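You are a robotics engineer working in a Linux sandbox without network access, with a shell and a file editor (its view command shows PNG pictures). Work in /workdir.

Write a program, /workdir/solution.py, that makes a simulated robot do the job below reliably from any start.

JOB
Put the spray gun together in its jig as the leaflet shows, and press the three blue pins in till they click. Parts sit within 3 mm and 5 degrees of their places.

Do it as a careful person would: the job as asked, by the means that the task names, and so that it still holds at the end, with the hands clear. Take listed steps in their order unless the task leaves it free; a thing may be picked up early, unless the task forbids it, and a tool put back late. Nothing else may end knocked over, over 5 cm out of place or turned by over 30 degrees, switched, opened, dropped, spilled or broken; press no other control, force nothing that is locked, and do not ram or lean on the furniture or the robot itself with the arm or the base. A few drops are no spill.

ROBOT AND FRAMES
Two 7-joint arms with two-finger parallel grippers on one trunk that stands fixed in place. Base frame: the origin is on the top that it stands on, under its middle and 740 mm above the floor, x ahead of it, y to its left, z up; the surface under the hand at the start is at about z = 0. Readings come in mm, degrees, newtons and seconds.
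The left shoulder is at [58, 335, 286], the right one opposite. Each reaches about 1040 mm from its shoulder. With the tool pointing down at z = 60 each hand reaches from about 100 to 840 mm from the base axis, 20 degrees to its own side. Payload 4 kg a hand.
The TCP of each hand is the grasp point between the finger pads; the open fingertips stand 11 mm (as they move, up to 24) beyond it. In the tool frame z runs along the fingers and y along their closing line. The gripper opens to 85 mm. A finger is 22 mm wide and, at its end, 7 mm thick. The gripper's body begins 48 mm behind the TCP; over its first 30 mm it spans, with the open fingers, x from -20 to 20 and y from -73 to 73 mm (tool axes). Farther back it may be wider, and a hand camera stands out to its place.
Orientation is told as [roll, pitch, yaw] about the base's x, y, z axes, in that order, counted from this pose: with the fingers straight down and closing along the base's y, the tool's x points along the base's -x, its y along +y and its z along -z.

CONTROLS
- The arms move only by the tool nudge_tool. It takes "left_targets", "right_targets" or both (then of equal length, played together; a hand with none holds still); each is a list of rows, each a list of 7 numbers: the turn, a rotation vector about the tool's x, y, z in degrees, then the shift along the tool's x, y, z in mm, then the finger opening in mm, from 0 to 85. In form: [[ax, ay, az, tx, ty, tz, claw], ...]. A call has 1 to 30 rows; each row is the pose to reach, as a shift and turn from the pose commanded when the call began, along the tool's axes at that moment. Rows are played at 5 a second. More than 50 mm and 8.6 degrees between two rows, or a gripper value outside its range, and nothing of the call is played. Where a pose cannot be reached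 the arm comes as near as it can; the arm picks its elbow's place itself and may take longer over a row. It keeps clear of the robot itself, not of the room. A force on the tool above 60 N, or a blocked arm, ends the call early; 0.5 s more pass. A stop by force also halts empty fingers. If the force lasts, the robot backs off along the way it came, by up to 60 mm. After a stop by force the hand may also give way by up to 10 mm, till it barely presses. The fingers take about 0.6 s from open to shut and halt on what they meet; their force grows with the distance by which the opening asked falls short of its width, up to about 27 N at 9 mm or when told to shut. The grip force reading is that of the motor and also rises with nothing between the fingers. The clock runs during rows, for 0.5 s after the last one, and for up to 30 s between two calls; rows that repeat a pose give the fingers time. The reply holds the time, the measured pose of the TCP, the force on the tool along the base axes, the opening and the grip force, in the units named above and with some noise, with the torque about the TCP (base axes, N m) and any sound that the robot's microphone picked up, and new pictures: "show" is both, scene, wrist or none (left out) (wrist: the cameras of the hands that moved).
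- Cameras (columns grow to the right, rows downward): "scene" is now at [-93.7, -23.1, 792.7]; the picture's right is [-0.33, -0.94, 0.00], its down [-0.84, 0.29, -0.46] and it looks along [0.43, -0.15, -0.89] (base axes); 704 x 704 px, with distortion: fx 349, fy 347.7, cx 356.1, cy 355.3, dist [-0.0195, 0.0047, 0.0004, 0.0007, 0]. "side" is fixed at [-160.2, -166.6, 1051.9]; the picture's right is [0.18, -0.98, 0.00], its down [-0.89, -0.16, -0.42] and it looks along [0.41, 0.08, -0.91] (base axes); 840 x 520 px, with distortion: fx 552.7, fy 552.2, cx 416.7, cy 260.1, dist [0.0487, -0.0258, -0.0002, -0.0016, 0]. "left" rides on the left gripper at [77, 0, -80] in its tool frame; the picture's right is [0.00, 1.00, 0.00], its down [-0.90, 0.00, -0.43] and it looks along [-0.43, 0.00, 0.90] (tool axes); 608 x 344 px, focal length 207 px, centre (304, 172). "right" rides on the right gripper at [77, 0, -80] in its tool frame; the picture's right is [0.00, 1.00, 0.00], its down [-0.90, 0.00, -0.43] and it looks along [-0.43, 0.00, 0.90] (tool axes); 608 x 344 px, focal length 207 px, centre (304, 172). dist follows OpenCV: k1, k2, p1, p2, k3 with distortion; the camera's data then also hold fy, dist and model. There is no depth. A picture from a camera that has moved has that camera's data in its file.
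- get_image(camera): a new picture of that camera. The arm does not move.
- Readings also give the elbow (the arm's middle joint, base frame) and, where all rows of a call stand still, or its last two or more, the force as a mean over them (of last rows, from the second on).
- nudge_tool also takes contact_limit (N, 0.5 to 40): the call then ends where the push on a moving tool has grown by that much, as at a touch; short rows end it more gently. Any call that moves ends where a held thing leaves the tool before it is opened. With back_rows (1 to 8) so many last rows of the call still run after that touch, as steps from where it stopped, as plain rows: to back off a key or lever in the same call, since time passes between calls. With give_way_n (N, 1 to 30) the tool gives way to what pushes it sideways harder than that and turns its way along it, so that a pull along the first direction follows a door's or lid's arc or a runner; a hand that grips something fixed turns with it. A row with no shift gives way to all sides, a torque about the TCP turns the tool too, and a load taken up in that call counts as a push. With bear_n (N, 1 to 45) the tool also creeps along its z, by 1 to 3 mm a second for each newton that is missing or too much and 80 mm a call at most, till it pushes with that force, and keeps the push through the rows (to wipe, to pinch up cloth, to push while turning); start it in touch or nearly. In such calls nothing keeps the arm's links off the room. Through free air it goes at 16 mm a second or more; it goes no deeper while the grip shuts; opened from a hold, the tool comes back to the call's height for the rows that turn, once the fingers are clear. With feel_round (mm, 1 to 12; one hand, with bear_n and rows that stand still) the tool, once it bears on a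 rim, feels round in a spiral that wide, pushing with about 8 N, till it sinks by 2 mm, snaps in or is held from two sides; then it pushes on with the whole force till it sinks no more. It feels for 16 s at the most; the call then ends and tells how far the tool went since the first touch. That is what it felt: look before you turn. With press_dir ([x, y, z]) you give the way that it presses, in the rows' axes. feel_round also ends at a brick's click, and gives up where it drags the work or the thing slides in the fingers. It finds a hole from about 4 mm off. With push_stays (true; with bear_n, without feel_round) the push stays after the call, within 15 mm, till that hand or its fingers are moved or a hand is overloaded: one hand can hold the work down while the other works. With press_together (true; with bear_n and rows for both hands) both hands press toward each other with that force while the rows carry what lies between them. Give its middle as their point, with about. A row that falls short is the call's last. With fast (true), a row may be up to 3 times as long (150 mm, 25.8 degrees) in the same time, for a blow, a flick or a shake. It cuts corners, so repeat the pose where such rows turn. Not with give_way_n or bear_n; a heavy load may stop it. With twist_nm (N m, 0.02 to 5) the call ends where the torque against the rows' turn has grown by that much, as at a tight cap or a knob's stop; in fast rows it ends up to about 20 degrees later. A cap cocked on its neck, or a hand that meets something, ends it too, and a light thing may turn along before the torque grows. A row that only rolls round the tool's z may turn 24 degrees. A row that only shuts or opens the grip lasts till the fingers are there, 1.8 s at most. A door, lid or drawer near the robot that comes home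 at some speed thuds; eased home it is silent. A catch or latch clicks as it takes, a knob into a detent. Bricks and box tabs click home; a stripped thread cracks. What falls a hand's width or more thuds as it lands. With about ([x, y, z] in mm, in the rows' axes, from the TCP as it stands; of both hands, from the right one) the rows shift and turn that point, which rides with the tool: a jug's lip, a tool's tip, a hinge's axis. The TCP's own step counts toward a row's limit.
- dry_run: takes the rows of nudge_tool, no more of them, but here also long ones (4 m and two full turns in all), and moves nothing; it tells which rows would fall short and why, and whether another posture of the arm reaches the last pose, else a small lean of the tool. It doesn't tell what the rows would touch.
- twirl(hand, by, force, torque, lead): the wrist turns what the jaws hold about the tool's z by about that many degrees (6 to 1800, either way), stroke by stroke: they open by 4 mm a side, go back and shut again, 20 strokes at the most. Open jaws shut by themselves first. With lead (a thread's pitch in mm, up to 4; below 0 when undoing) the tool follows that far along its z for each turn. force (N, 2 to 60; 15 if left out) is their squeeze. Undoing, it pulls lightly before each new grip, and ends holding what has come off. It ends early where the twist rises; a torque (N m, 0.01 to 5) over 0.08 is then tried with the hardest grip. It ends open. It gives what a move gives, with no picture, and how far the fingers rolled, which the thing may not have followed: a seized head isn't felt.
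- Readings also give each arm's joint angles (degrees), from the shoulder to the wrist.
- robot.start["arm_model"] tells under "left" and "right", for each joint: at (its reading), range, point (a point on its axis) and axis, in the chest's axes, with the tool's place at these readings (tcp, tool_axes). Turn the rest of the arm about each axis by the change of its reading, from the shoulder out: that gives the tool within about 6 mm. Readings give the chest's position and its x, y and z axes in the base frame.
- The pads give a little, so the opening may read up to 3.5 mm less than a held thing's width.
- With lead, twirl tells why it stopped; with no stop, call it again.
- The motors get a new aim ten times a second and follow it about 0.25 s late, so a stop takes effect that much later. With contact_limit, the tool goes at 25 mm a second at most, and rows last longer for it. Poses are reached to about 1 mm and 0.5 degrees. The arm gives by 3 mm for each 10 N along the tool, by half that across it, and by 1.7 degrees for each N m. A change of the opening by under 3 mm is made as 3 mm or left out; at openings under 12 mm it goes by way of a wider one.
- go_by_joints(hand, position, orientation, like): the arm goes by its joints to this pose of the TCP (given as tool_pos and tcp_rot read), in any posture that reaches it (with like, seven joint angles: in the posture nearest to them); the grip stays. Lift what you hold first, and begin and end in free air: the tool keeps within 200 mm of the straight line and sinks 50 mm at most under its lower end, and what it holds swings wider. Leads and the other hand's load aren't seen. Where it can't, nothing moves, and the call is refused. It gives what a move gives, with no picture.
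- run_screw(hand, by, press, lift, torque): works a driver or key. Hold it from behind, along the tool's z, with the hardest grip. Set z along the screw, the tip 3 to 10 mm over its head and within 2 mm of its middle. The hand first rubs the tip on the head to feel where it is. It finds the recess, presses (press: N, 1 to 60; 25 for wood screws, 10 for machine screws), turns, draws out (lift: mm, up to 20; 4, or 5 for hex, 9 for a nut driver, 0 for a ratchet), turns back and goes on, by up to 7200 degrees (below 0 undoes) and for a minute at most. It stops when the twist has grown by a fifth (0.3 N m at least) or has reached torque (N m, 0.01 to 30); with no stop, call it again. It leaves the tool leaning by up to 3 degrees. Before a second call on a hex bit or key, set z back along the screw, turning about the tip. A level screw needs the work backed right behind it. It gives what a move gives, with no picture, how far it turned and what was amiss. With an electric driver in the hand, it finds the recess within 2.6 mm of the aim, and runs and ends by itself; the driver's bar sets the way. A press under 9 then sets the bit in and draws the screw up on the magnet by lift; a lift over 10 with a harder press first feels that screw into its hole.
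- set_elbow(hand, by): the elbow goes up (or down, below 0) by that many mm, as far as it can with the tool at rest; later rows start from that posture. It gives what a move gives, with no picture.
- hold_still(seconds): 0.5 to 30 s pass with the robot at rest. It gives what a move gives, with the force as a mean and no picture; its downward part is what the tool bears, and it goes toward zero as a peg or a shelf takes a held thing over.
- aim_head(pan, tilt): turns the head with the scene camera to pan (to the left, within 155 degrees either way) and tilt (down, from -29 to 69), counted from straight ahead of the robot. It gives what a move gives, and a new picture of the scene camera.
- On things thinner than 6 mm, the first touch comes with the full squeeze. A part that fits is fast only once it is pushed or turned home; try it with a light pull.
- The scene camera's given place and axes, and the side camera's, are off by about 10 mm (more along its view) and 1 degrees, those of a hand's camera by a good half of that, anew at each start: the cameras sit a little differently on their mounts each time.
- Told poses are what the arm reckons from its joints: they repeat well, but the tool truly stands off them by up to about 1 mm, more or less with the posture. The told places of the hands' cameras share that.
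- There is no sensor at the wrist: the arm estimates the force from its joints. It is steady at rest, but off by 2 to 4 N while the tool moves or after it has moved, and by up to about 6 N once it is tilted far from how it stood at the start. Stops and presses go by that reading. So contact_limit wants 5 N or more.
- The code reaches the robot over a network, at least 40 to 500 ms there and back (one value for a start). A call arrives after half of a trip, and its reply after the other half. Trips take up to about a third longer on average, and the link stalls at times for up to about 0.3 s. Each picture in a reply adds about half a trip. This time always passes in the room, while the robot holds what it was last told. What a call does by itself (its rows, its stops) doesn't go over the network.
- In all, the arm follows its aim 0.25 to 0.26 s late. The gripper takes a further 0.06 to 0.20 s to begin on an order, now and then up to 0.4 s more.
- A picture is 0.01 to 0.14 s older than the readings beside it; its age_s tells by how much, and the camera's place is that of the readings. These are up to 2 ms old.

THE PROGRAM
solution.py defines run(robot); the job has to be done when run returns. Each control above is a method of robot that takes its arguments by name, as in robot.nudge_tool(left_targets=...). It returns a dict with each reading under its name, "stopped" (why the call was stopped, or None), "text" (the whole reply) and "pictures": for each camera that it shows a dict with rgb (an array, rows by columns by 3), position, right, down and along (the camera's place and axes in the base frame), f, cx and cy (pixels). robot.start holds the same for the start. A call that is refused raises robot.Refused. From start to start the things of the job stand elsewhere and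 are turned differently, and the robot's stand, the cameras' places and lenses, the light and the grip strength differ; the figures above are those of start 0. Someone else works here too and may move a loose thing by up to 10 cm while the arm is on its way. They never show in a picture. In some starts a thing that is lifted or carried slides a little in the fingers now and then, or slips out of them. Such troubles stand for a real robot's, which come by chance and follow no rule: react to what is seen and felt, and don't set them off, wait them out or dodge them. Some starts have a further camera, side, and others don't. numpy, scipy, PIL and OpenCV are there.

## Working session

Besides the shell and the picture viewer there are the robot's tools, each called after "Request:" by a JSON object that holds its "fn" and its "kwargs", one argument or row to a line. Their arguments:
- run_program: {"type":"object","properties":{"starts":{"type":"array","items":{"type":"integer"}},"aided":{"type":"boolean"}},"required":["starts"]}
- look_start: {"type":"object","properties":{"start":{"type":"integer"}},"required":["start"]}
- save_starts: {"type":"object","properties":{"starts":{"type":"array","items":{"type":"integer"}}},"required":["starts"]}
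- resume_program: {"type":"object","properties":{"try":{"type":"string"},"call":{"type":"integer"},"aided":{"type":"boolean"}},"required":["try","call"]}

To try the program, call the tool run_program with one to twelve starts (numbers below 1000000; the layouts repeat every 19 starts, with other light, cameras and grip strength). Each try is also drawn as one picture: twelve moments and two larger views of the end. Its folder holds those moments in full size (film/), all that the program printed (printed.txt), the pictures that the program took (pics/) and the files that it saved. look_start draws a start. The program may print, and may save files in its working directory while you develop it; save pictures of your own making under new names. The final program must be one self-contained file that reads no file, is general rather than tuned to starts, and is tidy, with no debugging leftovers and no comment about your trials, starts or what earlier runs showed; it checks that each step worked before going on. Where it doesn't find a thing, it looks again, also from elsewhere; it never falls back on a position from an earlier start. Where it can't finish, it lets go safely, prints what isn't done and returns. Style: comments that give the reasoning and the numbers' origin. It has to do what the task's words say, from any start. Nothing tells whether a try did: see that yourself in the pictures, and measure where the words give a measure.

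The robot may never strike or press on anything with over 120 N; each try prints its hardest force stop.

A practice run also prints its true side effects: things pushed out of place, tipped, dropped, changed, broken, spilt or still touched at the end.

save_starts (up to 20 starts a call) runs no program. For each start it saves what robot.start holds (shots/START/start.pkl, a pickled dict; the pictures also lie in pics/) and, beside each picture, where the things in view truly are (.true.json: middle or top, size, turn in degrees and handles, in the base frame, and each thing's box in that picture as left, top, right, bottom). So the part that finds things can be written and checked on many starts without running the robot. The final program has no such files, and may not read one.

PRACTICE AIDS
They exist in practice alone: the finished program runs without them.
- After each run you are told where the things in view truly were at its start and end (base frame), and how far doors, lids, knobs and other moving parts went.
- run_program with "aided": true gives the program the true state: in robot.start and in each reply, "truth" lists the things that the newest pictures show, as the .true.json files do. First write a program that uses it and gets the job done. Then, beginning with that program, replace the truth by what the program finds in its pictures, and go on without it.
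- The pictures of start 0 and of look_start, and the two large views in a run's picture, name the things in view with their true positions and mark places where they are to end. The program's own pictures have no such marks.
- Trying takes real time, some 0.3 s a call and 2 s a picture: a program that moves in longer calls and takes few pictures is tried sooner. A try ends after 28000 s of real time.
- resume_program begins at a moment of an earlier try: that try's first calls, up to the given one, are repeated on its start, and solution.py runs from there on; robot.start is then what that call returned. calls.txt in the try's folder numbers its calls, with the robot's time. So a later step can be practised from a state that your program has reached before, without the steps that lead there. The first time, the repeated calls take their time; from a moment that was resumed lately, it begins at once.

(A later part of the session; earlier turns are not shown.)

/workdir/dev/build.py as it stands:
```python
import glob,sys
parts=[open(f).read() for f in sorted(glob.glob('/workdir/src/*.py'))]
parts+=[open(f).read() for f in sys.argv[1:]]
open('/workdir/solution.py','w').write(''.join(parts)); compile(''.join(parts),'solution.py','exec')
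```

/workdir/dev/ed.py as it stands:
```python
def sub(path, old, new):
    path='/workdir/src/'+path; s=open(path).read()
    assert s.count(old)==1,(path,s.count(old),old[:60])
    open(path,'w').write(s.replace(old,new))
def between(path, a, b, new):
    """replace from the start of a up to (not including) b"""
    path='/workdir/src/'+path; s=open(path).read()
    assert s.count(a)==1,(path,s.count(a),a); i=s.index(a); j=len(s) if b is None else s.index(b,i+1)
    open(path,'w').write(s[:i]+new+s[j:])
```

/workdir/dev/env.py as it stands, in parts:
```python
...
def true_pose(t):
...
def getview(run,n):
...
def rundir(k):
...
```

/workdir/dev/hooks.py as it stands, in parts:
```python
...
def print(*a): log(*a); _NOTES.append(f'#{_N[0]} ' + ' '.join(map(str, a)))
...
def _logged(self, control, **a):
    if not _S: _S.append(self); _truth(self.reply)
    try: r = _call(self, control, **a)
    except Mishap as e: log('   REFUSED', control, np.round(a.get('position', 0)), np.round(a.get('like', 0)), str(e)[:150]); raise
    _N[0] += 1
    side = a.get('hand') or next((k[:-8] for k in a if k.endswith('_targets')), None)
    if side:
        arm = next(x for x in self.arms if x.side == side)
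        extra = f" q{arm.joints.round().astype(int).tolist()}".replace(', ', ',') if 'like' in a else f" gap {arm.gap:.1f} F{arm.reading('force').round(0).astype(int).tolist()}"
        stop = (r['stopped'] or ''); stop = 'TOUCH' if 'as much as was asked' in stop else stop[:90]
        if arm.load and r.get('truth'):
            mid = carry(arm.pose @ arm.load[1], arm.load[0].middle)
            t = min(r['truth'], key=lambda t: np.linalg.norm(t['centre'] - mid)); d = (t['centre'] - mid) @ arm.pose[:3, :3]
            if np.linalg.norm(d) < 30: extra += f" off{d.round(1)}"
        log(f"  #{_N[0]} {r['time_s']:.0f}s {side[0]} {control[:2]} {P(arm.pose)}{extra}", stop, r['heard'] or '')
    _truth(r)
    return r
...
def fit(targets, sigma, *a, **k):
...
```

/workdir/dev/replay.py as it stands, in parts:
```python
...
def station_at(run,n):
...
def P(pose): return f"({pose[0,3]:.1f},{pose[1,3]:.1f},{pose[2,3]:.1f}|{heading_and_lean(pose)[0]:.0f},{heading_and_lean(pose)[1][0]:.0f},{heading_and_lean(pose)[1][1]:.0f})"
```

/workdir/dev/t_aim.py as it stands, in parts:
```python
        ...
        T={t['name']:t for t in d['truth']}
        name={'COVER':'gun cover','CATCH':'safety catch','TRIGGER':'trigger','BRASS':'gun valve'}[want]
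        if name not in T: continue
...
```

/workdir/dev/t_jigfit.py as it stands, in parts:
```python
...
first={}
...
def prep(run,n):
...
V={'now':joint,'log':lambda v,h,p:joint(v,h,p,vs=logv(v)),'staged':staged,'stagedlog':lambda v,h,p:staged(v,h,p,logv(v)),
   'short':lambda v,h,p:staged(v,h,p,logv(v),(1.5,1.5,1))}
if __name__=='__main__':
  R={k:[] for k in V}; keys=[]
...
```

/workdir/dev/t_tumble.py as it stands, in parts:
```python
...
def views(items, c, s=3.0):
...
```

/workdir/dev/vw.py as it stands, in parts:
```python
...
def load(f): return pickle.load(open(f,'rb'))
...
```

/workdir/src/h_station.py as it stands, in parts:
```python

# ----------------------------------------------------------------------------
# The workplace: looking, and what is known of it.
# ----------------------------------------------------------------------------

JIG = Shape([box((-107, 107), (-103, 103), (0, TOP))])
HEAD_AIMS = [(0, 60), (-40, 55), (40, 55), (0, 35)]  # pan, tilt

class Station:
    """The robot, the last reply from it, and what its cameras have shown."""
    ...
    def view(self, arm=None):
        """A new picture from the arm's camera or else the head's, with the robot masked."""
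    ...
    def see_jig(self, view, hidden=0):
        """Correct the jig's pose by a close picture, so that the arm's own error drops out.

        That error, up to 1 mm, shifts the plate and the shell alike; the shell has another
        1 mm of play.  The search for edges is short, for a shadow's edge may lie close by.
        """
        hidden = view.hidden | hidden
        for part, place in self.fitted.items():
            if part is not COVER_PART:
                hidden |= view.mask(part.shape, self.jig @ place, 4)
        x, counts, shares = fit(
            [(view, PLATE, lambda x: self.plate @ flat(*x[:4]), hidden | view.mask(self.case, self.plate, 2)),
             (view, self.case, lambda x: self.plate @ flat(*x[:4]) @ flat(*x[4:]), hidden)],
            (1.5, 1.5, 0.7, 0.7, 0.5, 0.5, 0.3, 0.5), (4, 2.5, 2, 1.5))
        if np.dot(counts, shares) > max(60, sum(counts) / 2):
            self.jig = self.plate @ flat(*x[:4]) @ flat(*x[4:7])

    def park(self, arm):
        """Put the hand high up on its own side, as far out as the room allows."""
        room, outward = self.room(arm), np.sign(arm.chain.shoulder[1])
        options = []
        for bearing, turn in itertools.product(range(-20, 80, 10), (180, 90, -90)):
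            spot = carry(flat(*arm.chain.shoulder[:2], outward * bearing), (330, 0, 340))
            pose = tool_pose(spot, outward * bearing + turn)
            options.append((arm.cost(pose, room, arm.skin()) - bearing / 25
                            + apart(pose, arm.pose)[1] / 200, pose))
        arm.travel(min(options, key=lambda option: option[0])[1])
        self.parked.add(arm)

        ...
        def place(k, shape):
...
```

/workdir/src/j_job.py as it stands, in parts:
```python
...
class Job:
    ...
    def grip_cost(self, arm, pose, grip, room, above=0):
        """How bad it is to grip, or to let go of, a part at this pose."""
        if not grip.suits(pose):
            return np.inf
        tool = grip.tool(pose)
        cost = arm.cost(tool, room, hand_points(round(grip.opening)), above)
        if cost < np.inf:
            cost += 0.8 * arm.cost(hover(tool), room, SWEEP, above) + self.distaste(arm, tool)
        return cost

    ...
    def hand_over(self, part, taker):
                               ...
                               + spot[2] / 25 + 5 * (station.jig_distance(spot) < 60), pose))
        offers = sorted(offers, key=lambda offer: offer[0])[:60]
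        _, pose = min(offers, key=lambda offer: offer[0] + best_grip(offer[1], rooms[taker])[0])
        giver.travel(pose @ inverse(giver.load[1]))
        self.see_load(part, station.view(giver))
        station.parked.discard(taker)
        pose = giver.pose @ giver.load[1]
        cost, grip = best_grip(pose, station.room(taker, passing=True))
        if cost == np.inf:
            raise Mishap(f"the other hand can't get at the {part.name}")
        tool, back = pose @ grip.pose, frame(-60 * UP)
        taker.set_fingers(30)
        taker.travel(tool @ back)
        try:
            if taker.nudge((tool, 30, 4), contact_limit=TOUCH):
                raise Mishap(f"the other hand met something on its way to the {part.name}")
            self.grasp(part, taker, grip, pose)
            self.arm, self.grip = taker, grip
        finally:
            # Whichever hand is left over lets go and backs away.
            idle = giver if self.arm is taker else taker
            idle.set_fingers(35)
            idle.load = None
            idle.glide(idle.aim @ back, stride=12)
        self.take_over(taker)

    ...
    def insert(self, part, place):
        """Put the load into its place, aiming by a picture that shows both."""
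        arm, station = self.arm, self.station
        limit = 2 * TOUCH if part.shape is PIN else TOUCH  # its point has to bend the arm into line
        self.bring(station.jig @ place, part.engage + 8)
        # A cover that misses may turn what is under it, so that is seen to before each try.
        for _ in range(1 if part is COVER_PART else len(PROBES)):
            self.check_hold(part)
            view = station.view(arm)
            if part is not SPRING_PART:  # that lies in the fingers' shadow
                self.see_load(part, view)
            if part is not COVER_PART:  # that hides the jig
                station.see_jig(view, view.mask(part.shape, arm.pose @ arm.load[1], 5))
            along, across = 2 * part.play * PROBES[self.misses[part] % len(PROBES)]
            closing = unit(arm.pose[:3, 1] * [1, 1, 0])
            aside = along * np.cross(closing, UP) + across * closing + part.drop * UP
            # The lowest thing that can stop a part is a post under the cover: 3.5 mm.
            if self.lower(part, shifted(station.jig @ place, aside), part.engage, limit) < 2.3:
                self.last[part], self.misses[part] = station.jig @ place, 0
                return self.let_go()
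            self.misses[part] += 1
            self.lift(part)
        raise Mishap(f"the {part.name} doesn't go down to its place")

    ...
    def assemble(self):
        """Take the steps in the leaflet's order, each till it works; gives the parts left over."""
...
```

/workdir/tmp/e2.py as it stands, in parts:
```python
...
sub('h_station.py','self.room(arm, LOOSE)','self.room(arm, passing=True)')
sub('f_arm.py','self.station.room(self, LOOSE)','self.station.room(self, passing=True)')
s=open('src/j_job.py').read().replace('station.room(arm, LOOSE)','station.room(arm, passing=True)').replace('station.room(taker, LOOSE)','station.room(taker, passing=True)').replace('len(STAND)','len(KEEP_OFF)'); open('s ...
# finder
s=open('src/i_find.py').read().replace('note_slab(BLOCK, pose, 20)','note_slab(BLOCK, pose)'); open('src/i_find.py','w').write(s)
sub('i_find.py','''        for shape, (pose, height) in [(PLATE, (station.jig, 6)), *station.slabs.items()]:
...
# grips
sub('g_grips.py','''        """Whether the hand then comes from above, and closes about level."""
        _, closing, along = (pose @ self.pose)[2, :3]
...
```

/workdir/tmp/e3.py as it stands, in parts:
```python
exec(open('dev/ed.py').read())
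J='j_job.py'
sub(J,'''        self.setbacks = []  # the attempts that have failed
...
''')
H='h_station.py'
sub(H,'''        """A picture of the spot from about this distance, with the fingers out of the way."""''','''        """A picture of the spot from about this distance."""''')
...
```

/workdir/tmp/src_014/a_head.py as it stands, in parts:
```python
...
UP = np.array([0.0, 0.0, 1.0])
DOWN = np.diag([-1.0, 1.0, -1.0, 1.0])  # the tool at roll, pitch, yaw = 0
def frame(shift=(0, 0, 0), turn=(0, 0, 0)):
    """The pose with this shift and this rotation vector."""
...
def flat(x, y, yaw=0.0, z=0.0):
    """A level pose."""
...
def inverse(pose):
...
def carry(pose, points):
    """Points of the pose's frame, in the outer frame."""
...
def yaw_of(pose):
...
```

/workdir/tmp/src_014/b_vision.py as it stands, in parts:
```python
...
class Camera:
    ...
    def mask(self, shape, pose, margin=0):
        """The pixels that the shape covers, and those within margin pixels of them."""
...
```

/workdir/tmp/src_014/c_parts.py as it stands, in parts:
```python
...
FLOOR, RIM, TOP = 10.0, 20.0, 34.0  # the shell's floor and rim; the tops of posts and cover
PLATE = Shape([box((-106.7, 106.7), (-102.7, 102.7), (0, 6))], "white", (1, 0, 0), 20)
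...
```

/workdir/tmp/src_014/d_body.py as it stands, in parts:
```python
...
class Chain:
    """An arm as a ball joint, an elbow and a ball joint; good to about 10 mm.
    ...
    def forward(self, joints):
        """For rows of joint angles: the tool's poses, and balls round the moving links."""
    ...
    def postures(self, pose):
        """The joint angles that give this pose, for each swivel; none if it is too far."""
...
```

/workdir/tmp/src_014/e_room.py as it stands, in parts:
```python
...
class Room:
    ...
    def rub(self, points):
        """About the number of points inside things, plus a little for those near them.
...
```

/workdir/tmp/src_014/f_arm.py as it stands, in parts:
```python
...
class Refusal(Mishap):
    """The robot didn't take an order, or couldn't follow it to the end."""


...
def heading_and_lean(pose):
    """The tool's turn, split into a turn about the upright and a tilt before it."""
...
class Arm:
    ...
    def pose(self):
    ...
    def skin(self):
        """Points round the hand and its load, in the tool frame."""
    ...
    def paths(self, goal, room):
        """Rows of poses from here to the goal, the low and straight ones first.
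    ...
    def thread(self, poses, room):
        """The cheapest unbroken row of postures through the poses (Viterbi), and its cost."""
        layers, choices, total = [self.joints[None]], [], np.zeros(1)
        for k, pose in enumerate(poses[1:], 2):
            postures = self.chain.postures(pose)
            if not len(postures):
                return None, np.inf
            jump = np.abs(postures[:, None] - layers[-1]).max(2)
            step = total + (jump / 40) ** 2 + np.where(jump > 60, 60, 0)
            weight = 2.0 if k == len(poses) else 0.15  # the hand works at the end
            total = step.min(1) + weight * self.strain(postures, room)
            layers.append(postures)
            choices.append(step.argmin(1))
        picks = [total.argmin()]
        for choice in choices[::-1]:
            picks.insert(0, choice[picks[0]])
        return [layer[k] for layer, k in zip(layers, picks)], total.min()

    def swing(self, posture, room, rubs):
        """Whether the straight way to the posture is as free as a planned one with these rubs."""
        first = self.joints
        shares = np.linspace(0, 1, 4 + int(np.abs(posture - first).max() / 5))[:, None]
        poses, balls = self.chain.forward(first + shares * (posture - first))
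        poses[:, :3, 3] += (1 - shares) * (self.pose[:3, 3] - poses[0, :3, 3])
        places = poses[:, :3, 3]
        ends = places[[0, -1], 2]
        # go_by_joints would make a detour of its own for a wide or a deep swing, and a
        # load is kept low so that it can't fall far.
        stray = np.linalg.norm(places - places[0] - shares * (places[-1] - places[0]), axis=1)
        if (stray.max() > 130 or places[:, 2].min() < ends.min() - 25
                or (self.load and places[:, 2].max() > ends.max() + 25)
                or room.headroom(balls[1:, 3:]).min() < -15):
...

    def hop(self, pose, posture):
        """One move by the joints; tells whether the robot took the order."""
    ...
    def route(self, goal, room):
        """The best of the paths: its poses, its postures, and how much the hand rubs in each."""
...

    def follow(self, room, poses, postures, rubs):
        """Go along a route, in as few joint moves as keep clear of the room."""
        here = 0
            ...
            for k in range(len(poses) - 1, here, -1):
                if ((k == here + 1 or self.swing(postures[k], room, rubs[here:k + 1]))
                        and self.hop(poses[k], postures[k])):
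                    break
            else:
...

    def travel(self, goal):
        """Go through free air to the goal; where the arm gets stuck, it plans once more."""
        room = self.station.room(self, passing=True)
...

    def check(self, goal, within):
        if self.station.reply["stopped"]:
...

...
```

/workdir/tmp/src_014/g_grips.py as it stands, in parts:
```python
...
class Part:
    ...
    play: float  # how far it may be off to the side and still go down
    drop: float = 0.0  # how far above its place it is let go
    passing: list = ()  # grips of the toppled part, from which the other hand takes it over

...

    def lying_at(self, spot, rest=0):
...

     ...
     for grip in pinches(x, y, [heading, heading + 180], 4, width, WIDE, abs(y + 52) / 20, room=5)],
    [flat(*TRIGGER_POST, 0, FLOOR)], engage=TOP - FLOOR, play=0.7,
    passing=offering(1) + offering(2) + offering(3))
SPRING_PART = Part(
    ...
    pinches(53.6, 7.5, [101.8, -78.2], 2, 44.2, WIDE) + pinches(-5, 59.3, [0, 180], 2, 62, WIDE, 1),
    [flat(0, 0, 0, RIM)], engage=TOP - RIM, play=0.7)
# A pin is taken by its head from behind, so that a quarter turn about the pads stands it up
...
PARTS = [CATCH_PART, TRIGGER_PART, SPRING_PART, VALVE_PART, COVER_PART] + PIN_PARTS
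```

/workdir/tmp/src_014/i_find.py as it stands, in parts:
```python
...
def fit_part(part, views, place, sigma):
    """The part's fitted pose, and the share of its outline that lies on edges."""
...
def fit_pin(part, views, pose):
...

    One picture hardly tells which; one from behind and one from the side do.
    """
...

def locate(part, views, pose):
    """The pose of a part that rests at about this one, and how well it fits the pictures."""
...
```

```bash
cd /workdir && cat > tmp/q.py <<'EOF'
import sys; sys.argv=['x']
src=open('dev/t_jigfit.py').read().replace("if __name__=='__main__':","if 0:"); exec(src)
for run,n,name,T in items:
    v=getview(run,n)
    if len(v.d['fitted'])!=4 or v.d['load'] is not None: continue
    C=[t for t in v.d['truth'] if t['name']=='gun cover']
    if C and np.linalg.norm(np.subtract(C[0]['centre'],T['centre']))<30: continue
    v,h,plate=prep(run,n)
    true=(inverse(true_pose(first[run]))@true_pose(T))[:2,3]
    s=f"{run[5:]} {n} {true.round()} cam{carry(inverse(plate),v.eye).round()}"
    for k in ('now','staged'):
        x,c,sh=V[k](v,h,plate); s+=f" | {x[4:8].round(1)} {sh[1]:.2f}"
    print(s.replace('  ',' '))
EOF
python3 tmp/q.py
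```

```text
012_start10 71 [-1. 0.] cam[ -2.  4. 249.] | [-0.7 -0.3 -0.  0.8] 0.96 | [-0.7 -0.3 -0.  0.8] 0.96
012_start10 73 [-1. 0.] cam[-25. -11. 264.] | [-0.7 -0.3 -0.  0.7] 0.98 | [-0.7 -0.3 -0.  0.7] 0.98
012_start10 79 [-1. 0.] cam[ -3.  4. 250.] | [-0.8 -0.4 -0.  0.8] 0.95 | [-0.8 -0.4 -0.  0.8] 0.95
012_start11 68 [-1. 0.] cam[ -0.  3. 269.] | [-0.7 -0.6 -0.1 0.4] 0.94 | [-0.7 -0.6 -0.1 0.4] 0.94
012_start11 70 [-1. 0.] cam[-24. -13. 285.] | [-0.7 -0.5 -0.1 0.2] 0.95 | [-0.7 -0.5 -0.1 0.2] 0.95
012_start12 114 [-1. 0.] cam[ -1.  2. 270.] | [-0.5 -0.4 -0.1 -0.6] 0.91 | [-0.5 -0.4 -0.1 -0.6] 0.91
012_start12 116 [-1. 0.] cam[-21. 55. 194.] | [-0.6 -0.5 -0.  0.1] 0.77 | [-0.6 -0.5 -0.  0.1] 0.77
012_start14 87 [-1. 0.] cam[ 2.  3. 248.] | [-0.6 -0.4 -0.2 0.1] 0.97 | [-0.6 -0.4 -0.2 0.2] 0.97
012_start14 95 [-1. 0.] cam[ -9.  1. 264.] | [-0.5 -0.4 -0.2 0.7] 0.97 | [-0.5 -0.5 -0.2 0.7] 0.97
012_start15 67 [-1. 0.] cam[ -2. -3. 258.] | [-0.9 -0.1 -0.2 0.7] 0.97 | [-0.9 -0.1 -0.2 0.7] 0.97
012_start16 112 [0. 0.] cam[ 3. -1. 251.] | [-0.3 -0.8 0.3 -0. ] 0.92 | [-0.3 -0.8 0.3 -0. ] 0.92
012_start16 114 [0. 0.] cam[-20. -17. 265.] | [-0.3 -0.7 0.3 -0.2] 0.96 | [-0.3 -0.7 0.3 -0.2] 0.96
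012_start17 79 [0. 0.] cam[ 0.  5. 256.] | [-0.3 -0.7 0.2 0. ] 0.98 | [-0.3 -0.7 0.2 0. ] 0.98
012_start6 69 [-1. 0.] cam[ 6.  0. 260.] | [-0.8 -0.1 -0.2 -0. ] 0.91 | [-0.8 -0.1 -0.2 -0. ] 0.91
012_start6 71 [-1. 0.] cam[-15. 55. 184.] | [-0.9 -0.1 -0.2 0.3] 0.90 | [-0.9 -0.1 -0.2 0.3] 0.90
012_start6 73 [-1. 0.] cam[-17. -16. 275.] | [-0.7 0. -0.2 -0.2] 0.91 | [-0.7 0. -0.2 -0.2] 0.91
012_start7 72 [-1. 0.] cam[ 5. -0. 253.] | [-0.7 -0.5 -0.1 0.5] 0.95 | [-0.7 -0.5 -0.1 0.5] 0.95
012_start7 74 [-1. 0.] cam[-18. -16. 268.] | [-0.7 -0.5 -0.1 0.5] 0.97 | [-0.7 -0.5 -0.1 0.5] 0.97
012_start8 78 [-1. 0.] cam[ -3.  1. 265.] | [-0.8 -0.3 -0.1 0.2] 0.94 | [-0.8 -0.3 -0.1 0.2] 0.94
012_start8 80 [-1. 0.] cam[-26. -15. 279.] | [-0.7 -0.3 -0.1 0.1] 0.90 | [-0.7 -0.3 -0.1 0.1] 0.90
012_start8 86 [-1. 0.] cam[ 2. -3. 265.] | [-0.6 -0.1 -0.1 0.3] 0.98 | [-0.6 -0.1 -0.1 0.3] 0.98
012_start9 92 [-1. 0.] cam[ -2.  2. 257.] | [-0.7 -0.1 -0.1 -0.6] 0.88 | [-0.7 -0.1 -0.1 -0.6] 0.88
012_start9 94 [-1. 0.] cam[-24. 55. 183.] | [-0.7 -0.3 -0.1 0.1] 0.82 | [-0.7 -0.3 -0.1 0.1] 0.81
012_start9 96 [-1. 0.] cam[-25. -16. 272.] | [-0.7 -0.1 -0.1 -0.7] 0.96 | [-0.7 -0.1 -0.1 -0.7] 0.96
013_start13 97 [-1. 0.] cam[ 0.  1. 259.] | [-0.6 -0.6 -0.1 0.2] 0.97 | [-0.6 -0.7 -0.1 0.2] 0.97
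013_start14 84 [-1. 0.] cam[ 2.  3. 248.] | [-0.5 -0.5 0.  0.2] 0.94 | [-0.5 -0.5 0.  0.2] 0.94
013_start14 92 [-1. 0.] cam[ -8.  1. 263.] | [-0.4 -0.5 -0.  0.6] 0.97 | [-0.4 -0.5 -0.  0.6] 0.97
013_start15 74 [-1. 0.] cam[ -1. -4. 258.] | [-0.9 -0.4 -0.1 0.8] 0.97 | [-0.9 -0.4 -0.1 0.8] 0.97
013_start17 81 [-1. 0.] cam[ -1.  5. 257.] | [-0.7 0. -0.2 0.2] 0.94 | [-0.7 0. -0.2 0.1] 0.94
013_start17 83 [-1. 0.] cam[-22. 60. 181.] | [-0.8 0. -0.1 0.4] 0.82 | [-0.8 0. -0.1 0.4] 0.82
013_start18 88 [-1. 0.] cam[ -2.  5. 267.] | [-0.6 0.2 -0.2 -0.2] 0.85 | [-0.6 0.2 -0.2 -0.2] 0.85
013_start18 90 [-1. 0.] cam[-23. 60. 190.] | [-0.7 0. -0.2 0.3] 0.89 | [-0.7 0. -0.2 0.3] 0.89
013_start18 92 [-1. 0.] cam[-24. -11. 281.] | [-0.6 0.2 -0.1 -0.3] 0.89 | [-0.6 0.2 -0.1 -0.3] 0.89
015_start0 92 [-1. 0.] cam[ 38. 80. 191.] | [-0.7 1.1 -0.3 0.8] 0.66 | [-0.5 -0.4 -0.  0.6] 0.69
015_start0 95 [-1. 0.] cam[ 1. -10. 238.] | [-0.6 -0.4 -0.1 0.3] 0.86 | [-0.6 -0.4 -0.1 0.3] 0.86
015_start0 116 [-1. 0.] cam[ 40. 93. 198.] | [-0.7 -0.6 -0.1 0.7] 0.70 | [-0.7 -0.6 -0.1 0.7] 0.70
015_start13 105 [-1. 0.] cam[ 33. 96. 175.] | [-0.7 -0.2 -0.  0.9] 0.72 | [-0.7 -0.2 -0.  0.9] 0.72
015_start16 82 [-1. 0.] cam[ 38. 78. 188.] | [-1.  0.9 -0.3 0.5] 0.68 | [-0.7 -0.7 -0.  0.4] 0.70
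015_start16 84 [-1. 0.] cam[ 27. -68. 183.] | [-0.5 -0.5 -0.1 0.2] 0.91 | [-0.5 -0.5 -0.1 0.2] 0.91
015_start16 86 [-1. 0.] cam[ -1. -10. 236.] | [-0.5 -0.5 -0.1 0.1] 0.97 | [-0.5 -0.5 -0.1 0.1] 0.97
015_start16 88 [-1. 0.] cam[-24. -17. 265.] | [-0.5 -0.5 -0.1 -0.2] 0.96 | [-0.5 -0.5 -0.1 -0.3] 0.96
015_start17 91 [-1. 0.] cam[ 36. 81. 191.] | [-0.9 1.3 -0.2 0.8] 0.72 | [-0.5 -0.6 -0.  1. ] 0.71
015_start17 93 [-1. 0.] cam[ 28. -65. 185.] | [-0.8 -0.9 -0.1 1. ] 0.88 | [-0.8 -0.9 -0.1 1. ] 0.88
015_start17 95 [-1. 0.] cam[ 0. -8. 240.] | [-0.8 -0.7 -0.  0.8] 0.99 | [-0.8 -0.7 -0.  0.8] 0.99
015_start17 97 [-1. 0.] cam[-21. -13. 269.] | [-0.8 -0.7 0.  0.6] 0.98 | [-0.8 -0.7 0.  0.7] 0.98
015_start18 103 [-1. 0.] cam[ 37. 90. 175.] | [-0.6 -0.3 -0.1 0.7] 0.80 | [-0.6 -0.3 -0.1 0.7] 0.80
015_start18 105 [-1. 0.] cam[-27. -17. 261.] | [-0.7 0. -0.2 0.4] 0.97 | [-0.7 0. -0.2 0.4] 0.97
015_start3 90 [-1. 0.] cam[ 39. 59. 198.] | [-0.6 -0.7 0.  0.9] 0.87 | [-0.6 -0.7 0.  0.9] 0.87
```

```bash
cd /workdir && python3 dev/lg.py 15_18 74 100 0.5 | cut -c1-130
```

```text
fit v74 BRASS [-1.2 -2.6 -0. 0. 0. -1.2] 0.92/72
fit v74 BRASS [-1.1 -2.7 -0.2 0. -0. -1.2] 0.90/72
options (360.3,-64.6,9.5|[ -0. 0. -89.7]) 0 lD0:2.7 lF1:15.7 lF6:15.7 lF2:17.5
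#75 268s l go (315.7,-70.0,75.5|190,0,0) q[83,44,41,100,-36,51,-36]
fit v76 BRASS [-0.5 -0.4 0.2 0. -0. 0.1] 0.84/115
fit v76 BRASS [-0.3 -0.4 0.9 -0.1 -0.2 0.1] 0.93/116
#77 273s l nu (315.3,-70.5,30.7|190,0,0) gap 20.0 F[-1, 0, 2]
#78 275s l nu (315.3,-70.6,30.7|190,0,0) gap 11.6 F[-1, -1, 2]
#79 277s l nu (315.9,-70.9,71.3|190,0,0) gap 0.0 F[1, 0, 1] stopped in row 7 (left hand): the held thing left the tool; the comman
Setback: the valve slipped out of the fingers.
#80 278s l nu (316.1,-70.8,71.1|190,0,0) gap 6.0 F[1, 0, 1]
#81 282s l nu (315.6,-70.9,116.2|190,0,0) gap 85.2 F[1, -1, 1]
===== valve at call 81
options (337.5,77.9,9.5|[0. 0. 0.]) 120 lD0:2.5 lF1:15.5 lF6:15.5 lF3:17.3
#82 286s l go (243.3,-5.5,155.8|180,0,25) q[116,24,47,123,12,33,-83]
fit v83 BRASS [ 2.9 1.9 -0. 0. 0. -0.8] 0.86/63
fit v83 BRASS [ 3. 1.7 0.8 0.4 0.7 -0.8] 0.82/62
options (360.2,-63.9,9.5|[ 0. 0. -89.3]) 0 lD0:11.6 lF6:18.4 lF8:20.1 lF7:20.3
#84 290s l go (316.2,-69.8,75.2|191,0,0) q[76,40,29,100,-26,46,-46]
fit v85 BRASS [ 0.4 -0.2 0.3 0. -0. -0.1] 0.90/114
fit v85 BRASS [ 0.4 -0.3 0.7 -0.1 0. -0.1] 0.89/115
#86 296s l nu (316.1,-70.0,30.5|191,0,0) gap 20.0 F[1, 0, 1]
#87 297s l nu (316.1,-70.1,30.5|191,0,0) gap 11.6 F[1, 0, 2]
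#88 300s l nu (315.8,-69.3,78.7|191,0,0) gap 11.6 F[-1, 0, -3] off[-0.2 0.7 -0.3]
TRUTH gun valve [276, -5, 58, -89, 0]
#89 303s l go (287.8,-292.4,78.0|190,0,0) q[70,60,1,49,-1,70,-79] off[-0.1 0.3 0.3]
TRUTH gun valve [249, -227, 57, -90, 0]
fit v90 BRASS [ 0.4 0. -0.6 0.3 0.1 -0.3] 0.77/113
#91 308s l nu (287.9,-292.5,40.7|190,0,0) gap 11.6 F[0, 0, 0] off[-0.4 -0. 0.7]
TRUTH gun valve [249, -227, 20, -90, 0]
lower valve short 0.4
#92 309s l nu (288.0,-293.3,40.4|190,0,0) gap 17.6 F[0, -1, 2] off[-0.2 -1.8 0.2]
TRUTH trigger [254, -247, 20, -91, 0]
#93 312s l nu (287.7,-292.4,85.3|190,0,0) gap 85.2 F[0, -1, 1]
TRUTH trigger spring [319, -229, 20, -90, 1]
fit v94 BRASS [ 0.6 -0.8 2.8 -1.2 0.4 0.4] 0.90/102
sits valve False
Setback: the valve doesn't seem to sit right.
===== valve at call 94
#95 317s l go (219.6,-208.4,166.1|150,0,25) q[85,33,1,95,31,41,-76]
fit v96 BRASS [ 0.2 -0.3 -0.9 -0.9 -0.7 0.1] 0.84/68
sits valve True
===== cover at call 96
options (403.9,-581.5,0.0|[ -0. -0. -147.]) 120 rD2:11.1 rF3:22.2 rF8:23.7 lD0:inf
#97 333s l go (202.0,104.4,229.6|154,0,16) q[-28,21,-115,131,39,57,-82]
#98 339s l go (179.9,506.1,312.9|159,0,4) q[-134,45,-129,116,32,92,19]
#99 342s l go (173.0,640.7,340.2|160,0,0) q[-135,27,-95,96,27,87,58]
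#100 346s r go (373.9,-599.1,145.5|210,0,25) q[-23,34,52,114,-57,66,137]
```

```bash
cd /workdir && cat > tmp/e4.py <<'EOF'
exec(open('dev/ed.py').read())
H='h_station.py'
between(H,'''        That error, up to 1 mm, shifts''','''        hidden = view.hidden | hidden''','''        That error, up to 1 mm, shifts the plate and the shell alike; the shell has another
        1 mm of play.  The plate is fitted first, so that the search for the shell's edges
        can be short: a shadow's edge may lie close by.
        """
''')
between(H,'''        x, counts, shares = fit(
            [(view, PLATE, lambda x: self.plate''','''    def park(self, arm):''','''        plate, covered = self.plate, hidden | view.mask(self.case, self.plate, 2)
        targets = [(view, PLATE, lambda x: plate @ flat(*x[:4]), covered),
                   (view, self.case, lambda x: plate @ flat(*x[:4]) @ flat(*x[4:]), hidden)]
        sigma = (1.5, 1.5, 0.7, 0.7, 0.5, 0.5, 0.3, 0.5)  # x, y, yaw and z of each
        plate = plate @ flat(*fit(targets[:1], sigma[:4], (4, 2.5, 2))[0])
        x, counts, shares = fit(targets, sigma, (2.5, 2, 1.5))
        if np.dot(counts, shares) > max(60, sum(counts) / 2):
            self.jig = plate @ flat(*x[:4]) @ flat(*x[4:7])

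''')
I='i_find.py'
between(I,'''    One picture hardly tells which;''','''def locate(''','''    One picture hardly tells which; one from behind and one from the side do.  The arm errs
    differently in each, so the last one alone then gives the place.
    """
    edge = np.array([9, 0, -5.75])  # of the head; it tips about this

    def tipped(tilt):
        return lambda x: (frame(carry(pose, edge) + x[:3], (yaw_of(pose) + x[3]) * UP)
                          @ frame(turn=(0, tilt + x[4], 0)) @ frame(-edge))

    if len(views) == 1:
        return fit_part(part, views, tipped(5.5), (4, 4, 0.2, 6, 3))
    seen, share = fit_part(part, views, tipped(5.5), (4, 4, 0.7, 6, 8))
    tilt = -np.degrees(np.arcsin(seen[2, 0]))
    if not -7 < tilt < 18:
        return seen, share
    return fit_part(part, views[-1:], tipped(11 * (tilt > 5.5)), (4, 4, 0.2, 6, 0.5))


''')
F='f_arm.py'
sub(F,'''    def swing(self, posture, room, rubs):
        """Whether the straight way to the posture is as free as a planned one with these rubs."""
        first = self.joints
        shares = np.linspace(0, 1, 4 + int(np.abs(posture - first).max() / 5))[:, None]
        poses, balls = self.chain.forward(first + shares * (posture - first))
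        poses[:, :3, 3] += (1 - shares) * (self.pose[:3, 3] - poses[0, :3, 3])
''','''    def swing(self, start, first, last, room, rubs):
        """Whether the straight way between two postures is as free as one with these rubs.

        start is the tool's pose in the first of them.
        """
        shares = np.linspace(0, 1, 4 + int(np.abs(last - first).max() / 5))[:, None]
        poses, balls = self.chain.forward(first + shares * (last - first))
        poses[:, :3, 3] += (1 - shares) * (start[:3, 3] - poses[0, :3, 3])
''')
sub(F,'''            if cost < np.inf:
                routes.append(''','''            # Where a joint has to unwind, the hand swings far from the path.
            if cost < np.inf and all(
                    np.abs(b - a).max() < JUMP or self.swing(poses[k], a, b, room, rubs[k:k + 2])
                    for k, (a, b) in enumerate(itertools.pairwise(postures))):
                routes.append(''')
sub(F,'np.where(jump > 60, 60, 0)','60 * (jump > JUMP)')
sub(F,'''# ----------------------------------------------------------------------------


class Mishap''','''# ----------------------------------------------------------------------------

JUMP = 60  # degrees; no joint turns that far between two neighbouring poses of a smooth path


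class Mishap''')
sub(F,'''                if ((k == here + 1 or self.swing(postures[k], room, rubs[here:k + 1]))
                        and self.hop(poses[k], postures[k])):
''','''                free = k == here + 1 or self.swing(self.pose, self.joints, postures[k], room,
                                                   rubs[here:k + 1])
                if free and self.hop(poses[k], postures[k]):
''')
G='g_grips.py'
sub(G,'''    drop: float = 0.0 ''','''    snag: float = 2.8  # how far short of its place it may stop: what can hold it up is higher
    drop: float = 0.0 ''')
sub(G,'''engage=TOP - FLOOR, play=0.7,
    passing''','''engage=TOP - FLOOR, play=0.7, snag=3.5,
    passing''')
sub(G,'''engage=TOP - RIM, play=0.7)''','''engage=TOP - RIM, play=0.7, snag=2.0)''')
J='j_job.py'
sub(J,'''            # The lowest thing that can stop a part is a post under the cover: 3.5 mm.
''','')
sub(J,'part.engage, limit) < 2.3:','part.engage, limit) < part.snag:')
EOF
python3 tmp/e4.py && python3 - <<'EOF'
s=open('/workdir/dev/hooks.py').read()
s=s.replace("""        stop = (r['stopped'] or '')""","""        if 'like' in a and np.abs(arm.joints - a['like']).max() > 25: extra += f" UNLIKE{np.round(a['like']).astype(int).tolist()}".replace(', ', ',')
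        stop = (r['stopped'] or '')""")
open('/workdir/dev/hooks.py','w').write(s)
EOF
python3 dev/build.py dev/hooks.py; cat dev/replay.py
```

```text
exec(open('dev/env.py').read())
class Fake:
    class Refused(Exception): pass
def station_at(run,n):
    d=gett(run,n); st=Station.__new__(Station); st.reply=d['reply']; st.robot=Fake; st.jig=d['jig']; st.heights=np.float32(d['heights'])
    st.arms=[Arm(st,'right'),Arm(st,'left')]; st.parked=set()
    arm=next(a for a in st.arms if a.side==d['side'])
    if d['load'] is not None: arm.load=(globals()[d['shape']],d['load'])
    return st,arm,d['goal']
def P(pose): return f"({pose[0,3]:.1f},{pose[1,3]:.1f},{pose[2,3]:.1f}|{heading_and_lean(pose)[0]:.0f},{heading_and_lean(pose)[1][0]:.0f},{heading_and_lean(pose)[1][1]:.0f})"
```

```bash
cd /workdir && cat > dev/t_routes.py <<'EOF'
exec(open('dev/replay.py').read())
def gett(run,n): return pickle.load(gzip.open(sorted(glob.glob(f'{run}/[xt]{n:03d}.pkl.gz'))[-1]))
tot=0
for run in sorted(sum([glob.glob(f'runs/{int(k):03d}_start*') for k in sys.argv[1:]],[])):
    for f in sorted(glob.glob(run+'/[xt][0-9]*.pkl.gz')):
        n=int(f[-10:-7]); st,arm,goal=station_at(run,n); st.fitted={}
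        if np.linalg.norm(st.arms[arm is st.arms[0]].pose[:3,3]-[0,0,340])<500 and n<12: st.parked={arm}
        room=st.room(arm,True); tot+=1
        try:
            poses,postures,rubs=arm.route(goal,room)
            j=np.abs(np.diff(postures,axis=0)).max(1)
            if j.max()>60: print(run[5:],n,'jump',j.max().round(),'at',P(poses[j.argmax()]),'from',P(arm.pose))
        except Mishap as e: print(run[5:],n,e,P(arm.pose),P(goal))
print(tot)
EOF
time python3 dev/t_routes.py 15
```

```text
015_start16 5 the arm finds no free way (425.7,-337.9,281.6|0,0,0) (387.4,-231.6,154.9|-0,0,25)
015_start17 183 the arm finds no free way (282.3,-45.3,72.3|32,-0,56) (210.2,39.6,61.4|32,0,56)
015_start18 5 jump 121.0 at (430.1,-332.9,301.6|-0,0,-0) from (430.1,-332.9,301.6|-0,0,-0)
321
real	0m22.342s
user	0m19.951s
sys	0m0.402s
```

```bash
cd /workdir && cat > tmp/q.py <<'EOF'
exec(open('dev/replay.py').read())
def gett(run,n): return pickle.load(gzip.open(sorted(glob.glob(f'{run}/[xt]{n:03d}.pkl.gz'))[-1]))
for r,n in (('15_17',183),('15_16',5)):
  for parked in (0,1):
    st,arm,goal=station_at(rundir(r),n); st.fitted={}
    if parked: st.parked={arm}
    room=st.room(arm,True); skin=arm.skin(); print(r,n,arm.side,arm.joints,[P(a.pose) for a in st.arms])
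    for poses in arm.paths(goal,room):
        rubs=np.array([room.rub(carry(p,skin)) for p in poses]); extra=rubs.max()-max(rubs[0],rubs[-1])+rubs[1:-1].mean()
        print(f' {len(poses)}:{extra:.0f},{arm.thread(poses,room)[1]:.0f}',end='')
    print()
    via=flat(*goal[:2,3],heading_and_lean(goal)[0],goal[2,3]+100)@DOWN
    try:
        poses,postures,rubs=arm.route(via,room); print('via ok',len(poses),postures[-1].round())
    except Mishap as e: print(e)
EOF
python3 tmp/q.py; head -12 runs/015_start16/log.txt | cut -c1-150
```

```text
15_17 183 right [  63.    70.4   42.2   70.2  -33.3  110.5 -164.2] ['(282.3,-45.3,72.3|32,-0,56)', '(173.2,640.2,339.6|70,-0,-0)']
 4:0,118 4:0,119 4:0,113 19:13,16 19:13,14 21:0,inf 21:0,inf 21:31,inf 6:0,121 6:0,121 6:0,120 21:0,245 21:0,240 23:0,inf 23:0,inf 23:0,inf 10:0,inf 10:0,inf 10:0,inf 25:0,inf 25:0,inf 27:0,inf 27:0,inf 27:0,inf 14:0,inf 14:0,inf 14:0,inf 29:0,inf 29:0,inf 31:0,inf 31:0,inf 31:0,inf
via ok 17 [ 29.  33. -57. 108.  33.  57. 112.]
15_17 183 right [  63.    70.4   42.2   70.2  -33.3  110.5 -164.2] ['(282.3,-45.3,72.3|32,-0,56)', '(173.2,640.2,339.6|70,-0,-0)']
 4:0,118 4:0,119 4:0,113 19:13,16 19:13,14 21:0,inf 21:0,inf 21:31,inf 6:0,121 6:0,121 6:0,120 21:0,245 21:0,240 23:0,inf 23:0,inf 23:0,inf 10:0,inf 10:0,inf 10:0,inf 25:0,inf 25:0,inf 27:0,inf 27:0,inf 27:0,inf 14:0,inf 14:0,inf 14:0,inf 29:0,inf 29:0,inf 31:0,inf 31:0,inf 31:0,inf
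via ok 17 [ 29.  33. -57. 108.  33.  57. 112.]
15_16 5 right [120.7 -44.1  78.7 102.3  43.   88.9 132.6] ['(425.7,-337.9,281.6|0,0,0)', '(173.0,640.0,340.1|-20,-0,-0)']
 4:0,73 4:0,73 4:0,78 9:0,83 9:0,84 22:0,76 22:0,76 22:0,86 6:0,80 6:0,80 6:0,81 11:0,81 11:0,82 24:0,86 24:0,86 24:0,88 10:0,80 10:0,80 10:0,81 15:0,81 15:0,82 28:0,87 28:0,87 28:0,89 14:0,inf 14:0,inf 14:0,inf 19:0,inf 19:0,inf 32:0,inf 32:0,inf 32:0,inf
via ok 22 [  77.   37.   96.  108.  -37.   79. -152.]
15_16 5 right [120.7 -44.1  78.7 102.3  43.   88.9 132.6] ['(425.7,-337.9,281.6|0,0,0)', '(173.0,640.0,340.1|-20,-0,-0)']
 4:0,73 4:0,73 4:0,78 9:0,83 9:0,84 22:0,76 22:0,76 22:0,86 6:0,80 6:0,80 6:0,81 11:0,81 11:0,82 24:0,86 24:0,86 24:0,88 10:0,80 10:0,80 10:0,81 15:0,81 15:0,82 28:0,87 28:0,87 28:0,89 14:0,inf 14:0,inf 14:0,inf 19:0,inf 19:0,inf 32:0,inf 32:0,inf 32:0,inf
via ok 22 [  77.   37.   96.  108.  -37.   79. -152.]
===== safety catch at call 0
    fit v2 SHELL [-0.2 -3.4  2.7] 0.95/136
  #3 14s l go (212.2,562.4,329.3|-67,-8,-3) q[22,17,99,102,-12,88,-34]  
  #4 16s l go (173.0,640.0,340.1|-20,-0,-0) q[3,24,103,99,-23,87,-57]  
  #6 25s r go (413.0,-302.9,239.3|0,-0,8) q[-17,19,-28,100,8,72,167]  
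  #7 26s r go (387.5,-231.1,154.7|-0,0,25) q[-10,38,-34,96,11,75,152]  
    fit v8 SHELL [-0.3 -3.8  3.3] 0.52/326
  #9 41s r go (428.2,-172.0,94.6|120,0,25) q[65,37,34,114,8,38,-103]  
  #11 46s r go (428.2,-215.0,91.8|154,0,25) q[19,28,-21,131,75,33,-131]  
  #12 48s r go (428.5,-257.2,88.3|189,0,25) q[-28,36,-56,141,108,34,-110]  
  #13 56s r go (428.7,-321.4,84.6|240,0,25) q[-64,52,-69,128,57,29,18]  
  #15 60s r go (367.7,-280.9,95.0|-90,-0,25) q[-57,45,-63,128,27,32,70]  
```

```bash
cd /workdir && cat > tmp/q.py <<'EOF'
exec(open('dev/env.py').read())
for n in range(19):
    s=load(f'shots/{n}/start.pkl'); o=f'{n:2d}'
    for side in ('left','right'):
        q=np.array(s[side+'_joint angles']); ch=Chain(s,side)
        pose=frame(s[side+'_tool_pos'],Rotation.from_euler('xyz',s[side+'_tcp_rot'],degrees=True).as_rotvec(degrees=True))@DOWN
        j=np.abs(ch.postures(pose)-q).max(1).min()
        o+=f" | {np.round(s[side+'_tool_pos']).astype(int).tolist()} j{j:.0f} "+(str(q.round().astype(int).tolist()) if j>40 else '')
    print(o)
EOF
python3 tmp/q.py
```

```text
 0 | [479, 257, 342] j2  | [423, -181, 325] j2 
 1 | [431, 162, 312] j7  | [486, -243, 279] j2 
 2 | [402, 225, 302] j4  | [445, -114, 314] j9 
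 3 | [474, 264, 256] j2  | [494, -227, 290] j6 
 4 | [454, 433, 274] j4  | [451, -89, 301] j9 
 5 | [491, 234, 255] j5  | [436, -146, 349] j8 
 6 | [465, 283, 245] j4  | [436, -146, 296] j10 
 7 | [492, 228, 242] j5  | [446, -113, 293] j9 
 8 | [467, 278, 325] j2  | [429, -165, 270] j7 
 9 | [441, 131, 332] j4  | [509, -294, 298] j5 
10 | [507, 370, 280] j2  | [368, -78, 340] j16 
11 | [476, 550, 271] j4  | [374, 41, 333] j4 
12 | [437, 144, 308] j10  | [494, -227, 252] j3 
13 | [462, 285, 276] j6  | [445, -115, 293] j9 
14 | [459, 290, 260] j2  | [437, -144, 301] j10 
15 | [429, 164, 274] j5  | [476, -263, 296] j5 
16 | [449, 98, 268] j8  | [426, -338, 282] j155 [121, -44, 79, 102, 43, 89, 133]
17 | [417, 194, 288] j6  | [440, -132, 335] j9 
18 | [455, 66, 280] j1  | [430, -333, 302] j155 [121, -41, 80, 99, 40, 90, 135]
```

```bash
cd /workdir && cat > tmp/e5.py <<'EOF'
exec(open('dev/ed.py').read())
F='f_arm.py'
between(F,'''            # Where a joint has to unwind''','''    def follow(self''','''            if cost == np.inf:
                continue
            # Where a joint has to unwind, the hand swings off the path.  Unless that swing
            # is known to be free, it is the last choice, and only high over the bench.
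            for k, (a, b) in enumerate(itertools.pairwise(postures)):
                if np.abs(b - a).max() > JUMP and not self.swing(poses[k], a, b, room, rubs[k:k + 2]):
                    cost += 100 if poses[k:k + 2, 2, 3].min() > 230 else np.inf
            routes.append((cost + 40 * extra + 0.4 * order, poses, postures, rubs))
            if cost < 25 and extra < 0.05:
                break
        cost, *best = min(routes, key=lambda route: route[0], default=[np.inf])
        if cost == np.inf:
            raise Refusal("the arm finds no free way")
        return best

''')
between(F,'''        """Go through free air to the goal;''','''    def check(self''','''        """Go through free air to the goal; failing that, by way of an upright pose over it."""
        room = self.station.room(self, passing=True)
        try:
            self.follow(room, *self.route(goal, room))
        except Refusal:
            with contextlib.suppress(Refusal):
                upright = flat(*goal[:2, 3], heading_and_lean(goal)[0], goal[2, 3] + 80) @ DOWN
                self.follow(room, *self.route(upright, room))
            self.follow(room, *self.route(goal, room))

''')
sub(F,'''"""The robot didn't take an order, or couldn't follow it to the end."""''','''"""A move can't be made, or not to its end, though nothing was touched."""''')
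EOF
python3 tmp/e5.py && python3 dev/build.py dev/hooks.py && python3 dev/t_routes.py 15
```

```text
015_start16 5 jump 138.0 at (425.7,-337.9,281.6|0,0,0) from (425.7,-337.9,281.6|0,0,0)
015_start17 183 the arm finds no free way (282.3,-45.3,72.3|32,-0,56) (210.2,39.6,61.4|32,0,56)
015_start18 5 jump 121.0 at (430.1,-332.9,301.6|-0,0,-0) from (430.1,-332.9,301.6|-0,0,-0)
321
```

```bash
cd /workdir && ls dev; python3 dev/lg.py 13_16 20 30 0.9 | cut -c1-140; python3 dev/lg.py 12_13 54 62 0.9 | cut -c1-140
```

```text
base0.py
build.py
bundle.py
cal0.py
ed.py
env.py
fit2.py
fitparts.py
geo.py
hooks.py
kin0.py
lg.py
replay.py
shapes0.py
show.py
t_aim.py
t_cal.py
t_cover.py
t_inhand.py
t_jigfit.py
t_like.py
t_m.py
t_map.py
t_opt.py
t_pin.py
t_play.py
t_pock.py
t_rect.py
t_rect2.py
t_ref.py
t_repick.py
t_routes.py
t_search.py
t_seat.py
t_seat2.py
t_self.py
t_shell.py
t_shell2.py
t_sp2.py
t_spr.py
t_stub.py
t_tumble.py
t_turns.py
t_up.py
t_v3.py
t_v4.py
t_valve.py
t_valve2.py
t_wall.py
t_way.py
t_way2.py
undef.py
vw.py
x1.py
x2.py
x3.py
#20 77s r nu (210.6,-169.7,35.6|36,0,10) gap 18.9 F[-1, 0, 2]
#21 78s r nu (210.8,-169.7,35.8|36,0,10) gap 8.7 F[-1, 0, 2]
#22 80s r nu (210.3,-169.8,84.3|36,0,10) gap 8.7 F[0, 0, 0] off[0.7 0.3 0.2]
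TRUTH safety catch [197, -173, 58, -65, 1]
#23 82s r go (271.9,-218.4,83.4|22,0,10) q[-6,30,-42,132,28,39,144] stopped (right hand): the held thing left the tool; the commanded pose i
TRUTH safety catch [256, -225, 14, 90, 94]
TRAVEL FAILED 22 (309.5,-279.0,83.8|10,0,10) stopped (right hand): the held thing left the tool
Setback: stopped (right hand): the held thing left the tool.
#24 84s r nu (271.6,-217.6,83.2|22,0,10) gap 5.9 F[-1, 1, 1]
#25 87s r nu (274.3,-216.4,128.7|22,0,10) gap 85.2 F[-1, 0, -1]
===== safety catch at call 25
options (265.9,-230.0,0.0|[0. 0. 0.]) 120 lD0:8.1 lD1:9.4 lD2:9.9 rD1:12.2
#26 101s r go (172.8,-640.0,339.6|20,0,0) q[-136,18,-84,96,18,83,-111]
#27 107s l go (287.8,167.7,238.3|179,-3,-2) q[112,19,94,118,-17,68,-9]
#28 113s l go (380.8,-219.3,155.3|60,0,25) q[54,46,11,72,-37,61,91]
#30 122s l go (330.2,-158.2,94.8|180,0,25) q[99,48,42,93,-10,38,-63]
#54 213s l nu (218.8,34.2,28.2|176,0,0) gap 12.5 F[1, -1, -1]
#55 216s l nu (218.8,34.2,75.9|176,0,0) gap 12.5 F[0, 0, -1] off[-1.2 0. -0.7]
TRUTH trigger [195, 31, 58, -89, 0]
#56 218s l go (259.6,-114.9,74.7|174,-1,0) q[87,43,34,96,-30,50,-34] stopped (left hand): the held thing left the tool; the commanded pose i
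TRUTH trigger [232, -78, 9, -179, 90]
TRAVEL FAILED 55 (277.2,-196.5,76.1|174,0,0) a move ended early: stopped (left hand): the held thing left the tool; the commanded pose is no
Setback: a move ended early: stopped (left hand): the held thing left the tool; the commanded pose is now the measured one.
#57 220s l nu (259.0,-113.8,74.6|174,-1,0) gap 6.1 F[-2, 0, 0]
#58 223s l nu (258.9,-114.4,119.4|174,0,0) gap 85.1 F[-1, -2, 0]
===== trigger at call 58
#59 226s l go (225.1,-182.1,136.9|150,0,25) q[105,35,33,103,0,30,-50]
sits trigger False
options (237.5,-64.5,0.0|[0. 0. 0.]) 120 lD3:3.3 lD1:3.4 lD2:3.5 lD0:5.2
#61 229s l go (207.3,-99.4,127.2|150,0,25) q[113,30,39,120,3,20,-53]
options (182.7,-80.9,4.0|[-10.7 10.2 92.1]) 0 lF39:55.6 lF40:58.1 lF44:58.6 rF39:58.6
```

```bash
cd /workdir && cat > dev/fresh.py <<'EOF'

# ---- start a fresh job in the middle of an earlier try ----
import json as _json
_CFG = _json.load(open('/workdir/tmp/fresh.json'))
class _Robot:
    def __init__(self, robot):
        self._r = robot; start = dict(pickle.load(open(f"/workdir/shots/{_CFG['start']}/start.pkl", 'rb')))
        pics = start['pictures']
        start.update(robot.start); start.update(robot.hold_still(seconds=0.5)); start['pictures'] = pics
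        self.start = start
    def __getattr__(self, k): return getattr(self._r, k)
def run(robot):
    job = Job(Station(_Robot(robot)))
    for p in PARTS[:_CFG['done']]: job.station.fitted[p] = p.places[0]
    for k, spot in _CFG.get('last', {}).items(): job.last[PARTS[int(k)]] = PARTS[int(k)].lying_at(np.array([*spot, 0.]))
    for p in PARTS[_CFG['upto']:]: job.station.fitted.pop(p, None)
    del PARTS[_CFG['upto']:]
    try: print('left', [p.name for p in job.assemble()])
    finally: _bi.print(' | '.join(_NOTES)[-900:], f"[{_S[0].reply['time_s']:.0f}s]")
EOF
echo '{"start":16,"done":0,"upto":1,"last":{"0":[266,-230]}}' > tmp/fresh.json; python3 dev/build.py dev/hooks.py dev/fresh.py
```

```text
(no output)
```

Request:
{"fn": "resume_program", "kwargs": {
  "try": "013_start16",
  "call": 25,
  "aided": true
}}

```text
start 16: the program ran to its end; ended at 380 s after 161 calls; force stops 0; side effects: none; picture: runs/016_start16/film.png
truly, at the start (base frame, mm): safety catch middle [198.0, -173.0, 10.0], turned -65.0 degrees; trigger middle [324.0, -59.0, 10.0], turned -85.0 degrees; gun valve middle [363.0, -5.0, 10.0], turned -86.0 degrees; gun cover middle [353.0, -492.0, 7.0], turned -92.0 degrees; trigger spring middle [352.0, 73.0, 25.0], turned -87.0 degrees; push pin middle [370.0, 183.0, 6.0], turned 35.0 degrees; push pin middle [494.0, -136.0, 6.0], turned -160.0 degrees; push pin middle [160.0, -90.0, 6.0], turned -17.0 degrees; parts block middle [330.0, 72.0, 11.0], turned -87.0 degrees; gun shell middle [364.0, -249.0, 20.0], turned -90.0 degrees; leaflet middle [626.0, -234.0, 133.0], turned -89.0 degrees; pump manifold middle [440.0, 280.0, 28.0], turned -90.0 degrees; plunger seal middle [340.0, 227.0, 5.0], turned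 -90.0 degrees; brass ring middle [270.0, 227.0, 5.0], turned -90.0 degrees; plunger seal middle [340.0, 291.0, 5.0], turned -90.0 degrees; brass ring middle [270.0, 291.0, 5.0], turned -90.0 degrees
truly, at the end (base frame, mm): safety catch middle [256.0, -225.0, 14.0], turned 90.0 degrees; trigger middle [324.0, -59.0, 10.0], turned -85.0 degrees; gun valve middle [363.0, -5.0, 10.0], turned -86.0 degrees; gun cover middle [353.0, -492.0, 7.0], turned -92.0 degrees; trigger spring middle [352.0, 73.0, 25.0], turned -87.0 degrees; push pin middle [370.0, 183.0, 6.0], turned 35.0 degrees; push pin middle [494.0, -136.0, 6.0], turned -160.0 degrees; push pin middle [160.0, -90.0, 6.0], turned -17.0 degrees; gun shell middle [364.0, -249.0, 20.0], turned -90.0 degrees; parts block middle [330.0, 72.0, 11.0], turned -87.0 degrees; leaflet middle [626.0, -234.0, 133.0], turned -89.0 degrees
#16 Setback: the jig isn't to be seen. | #32 Setback: the jig isn't to be seen. | #48 Setback: the jig isn't to be seen. | #64 Setback: the jig isn't to be seen. | #80 Setback: the jig isn't to be seen. | #96 Setback: the jig isn't to be seen. | #112 Setback: the jig isn't to be seen. | #128 Setback: the jig isn't to be seen. | #144 Setback: the jig isn't to be seen. | #160 Setback: the jig isn't to be seen. | #160 left ['safety catch'] [380s]
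```

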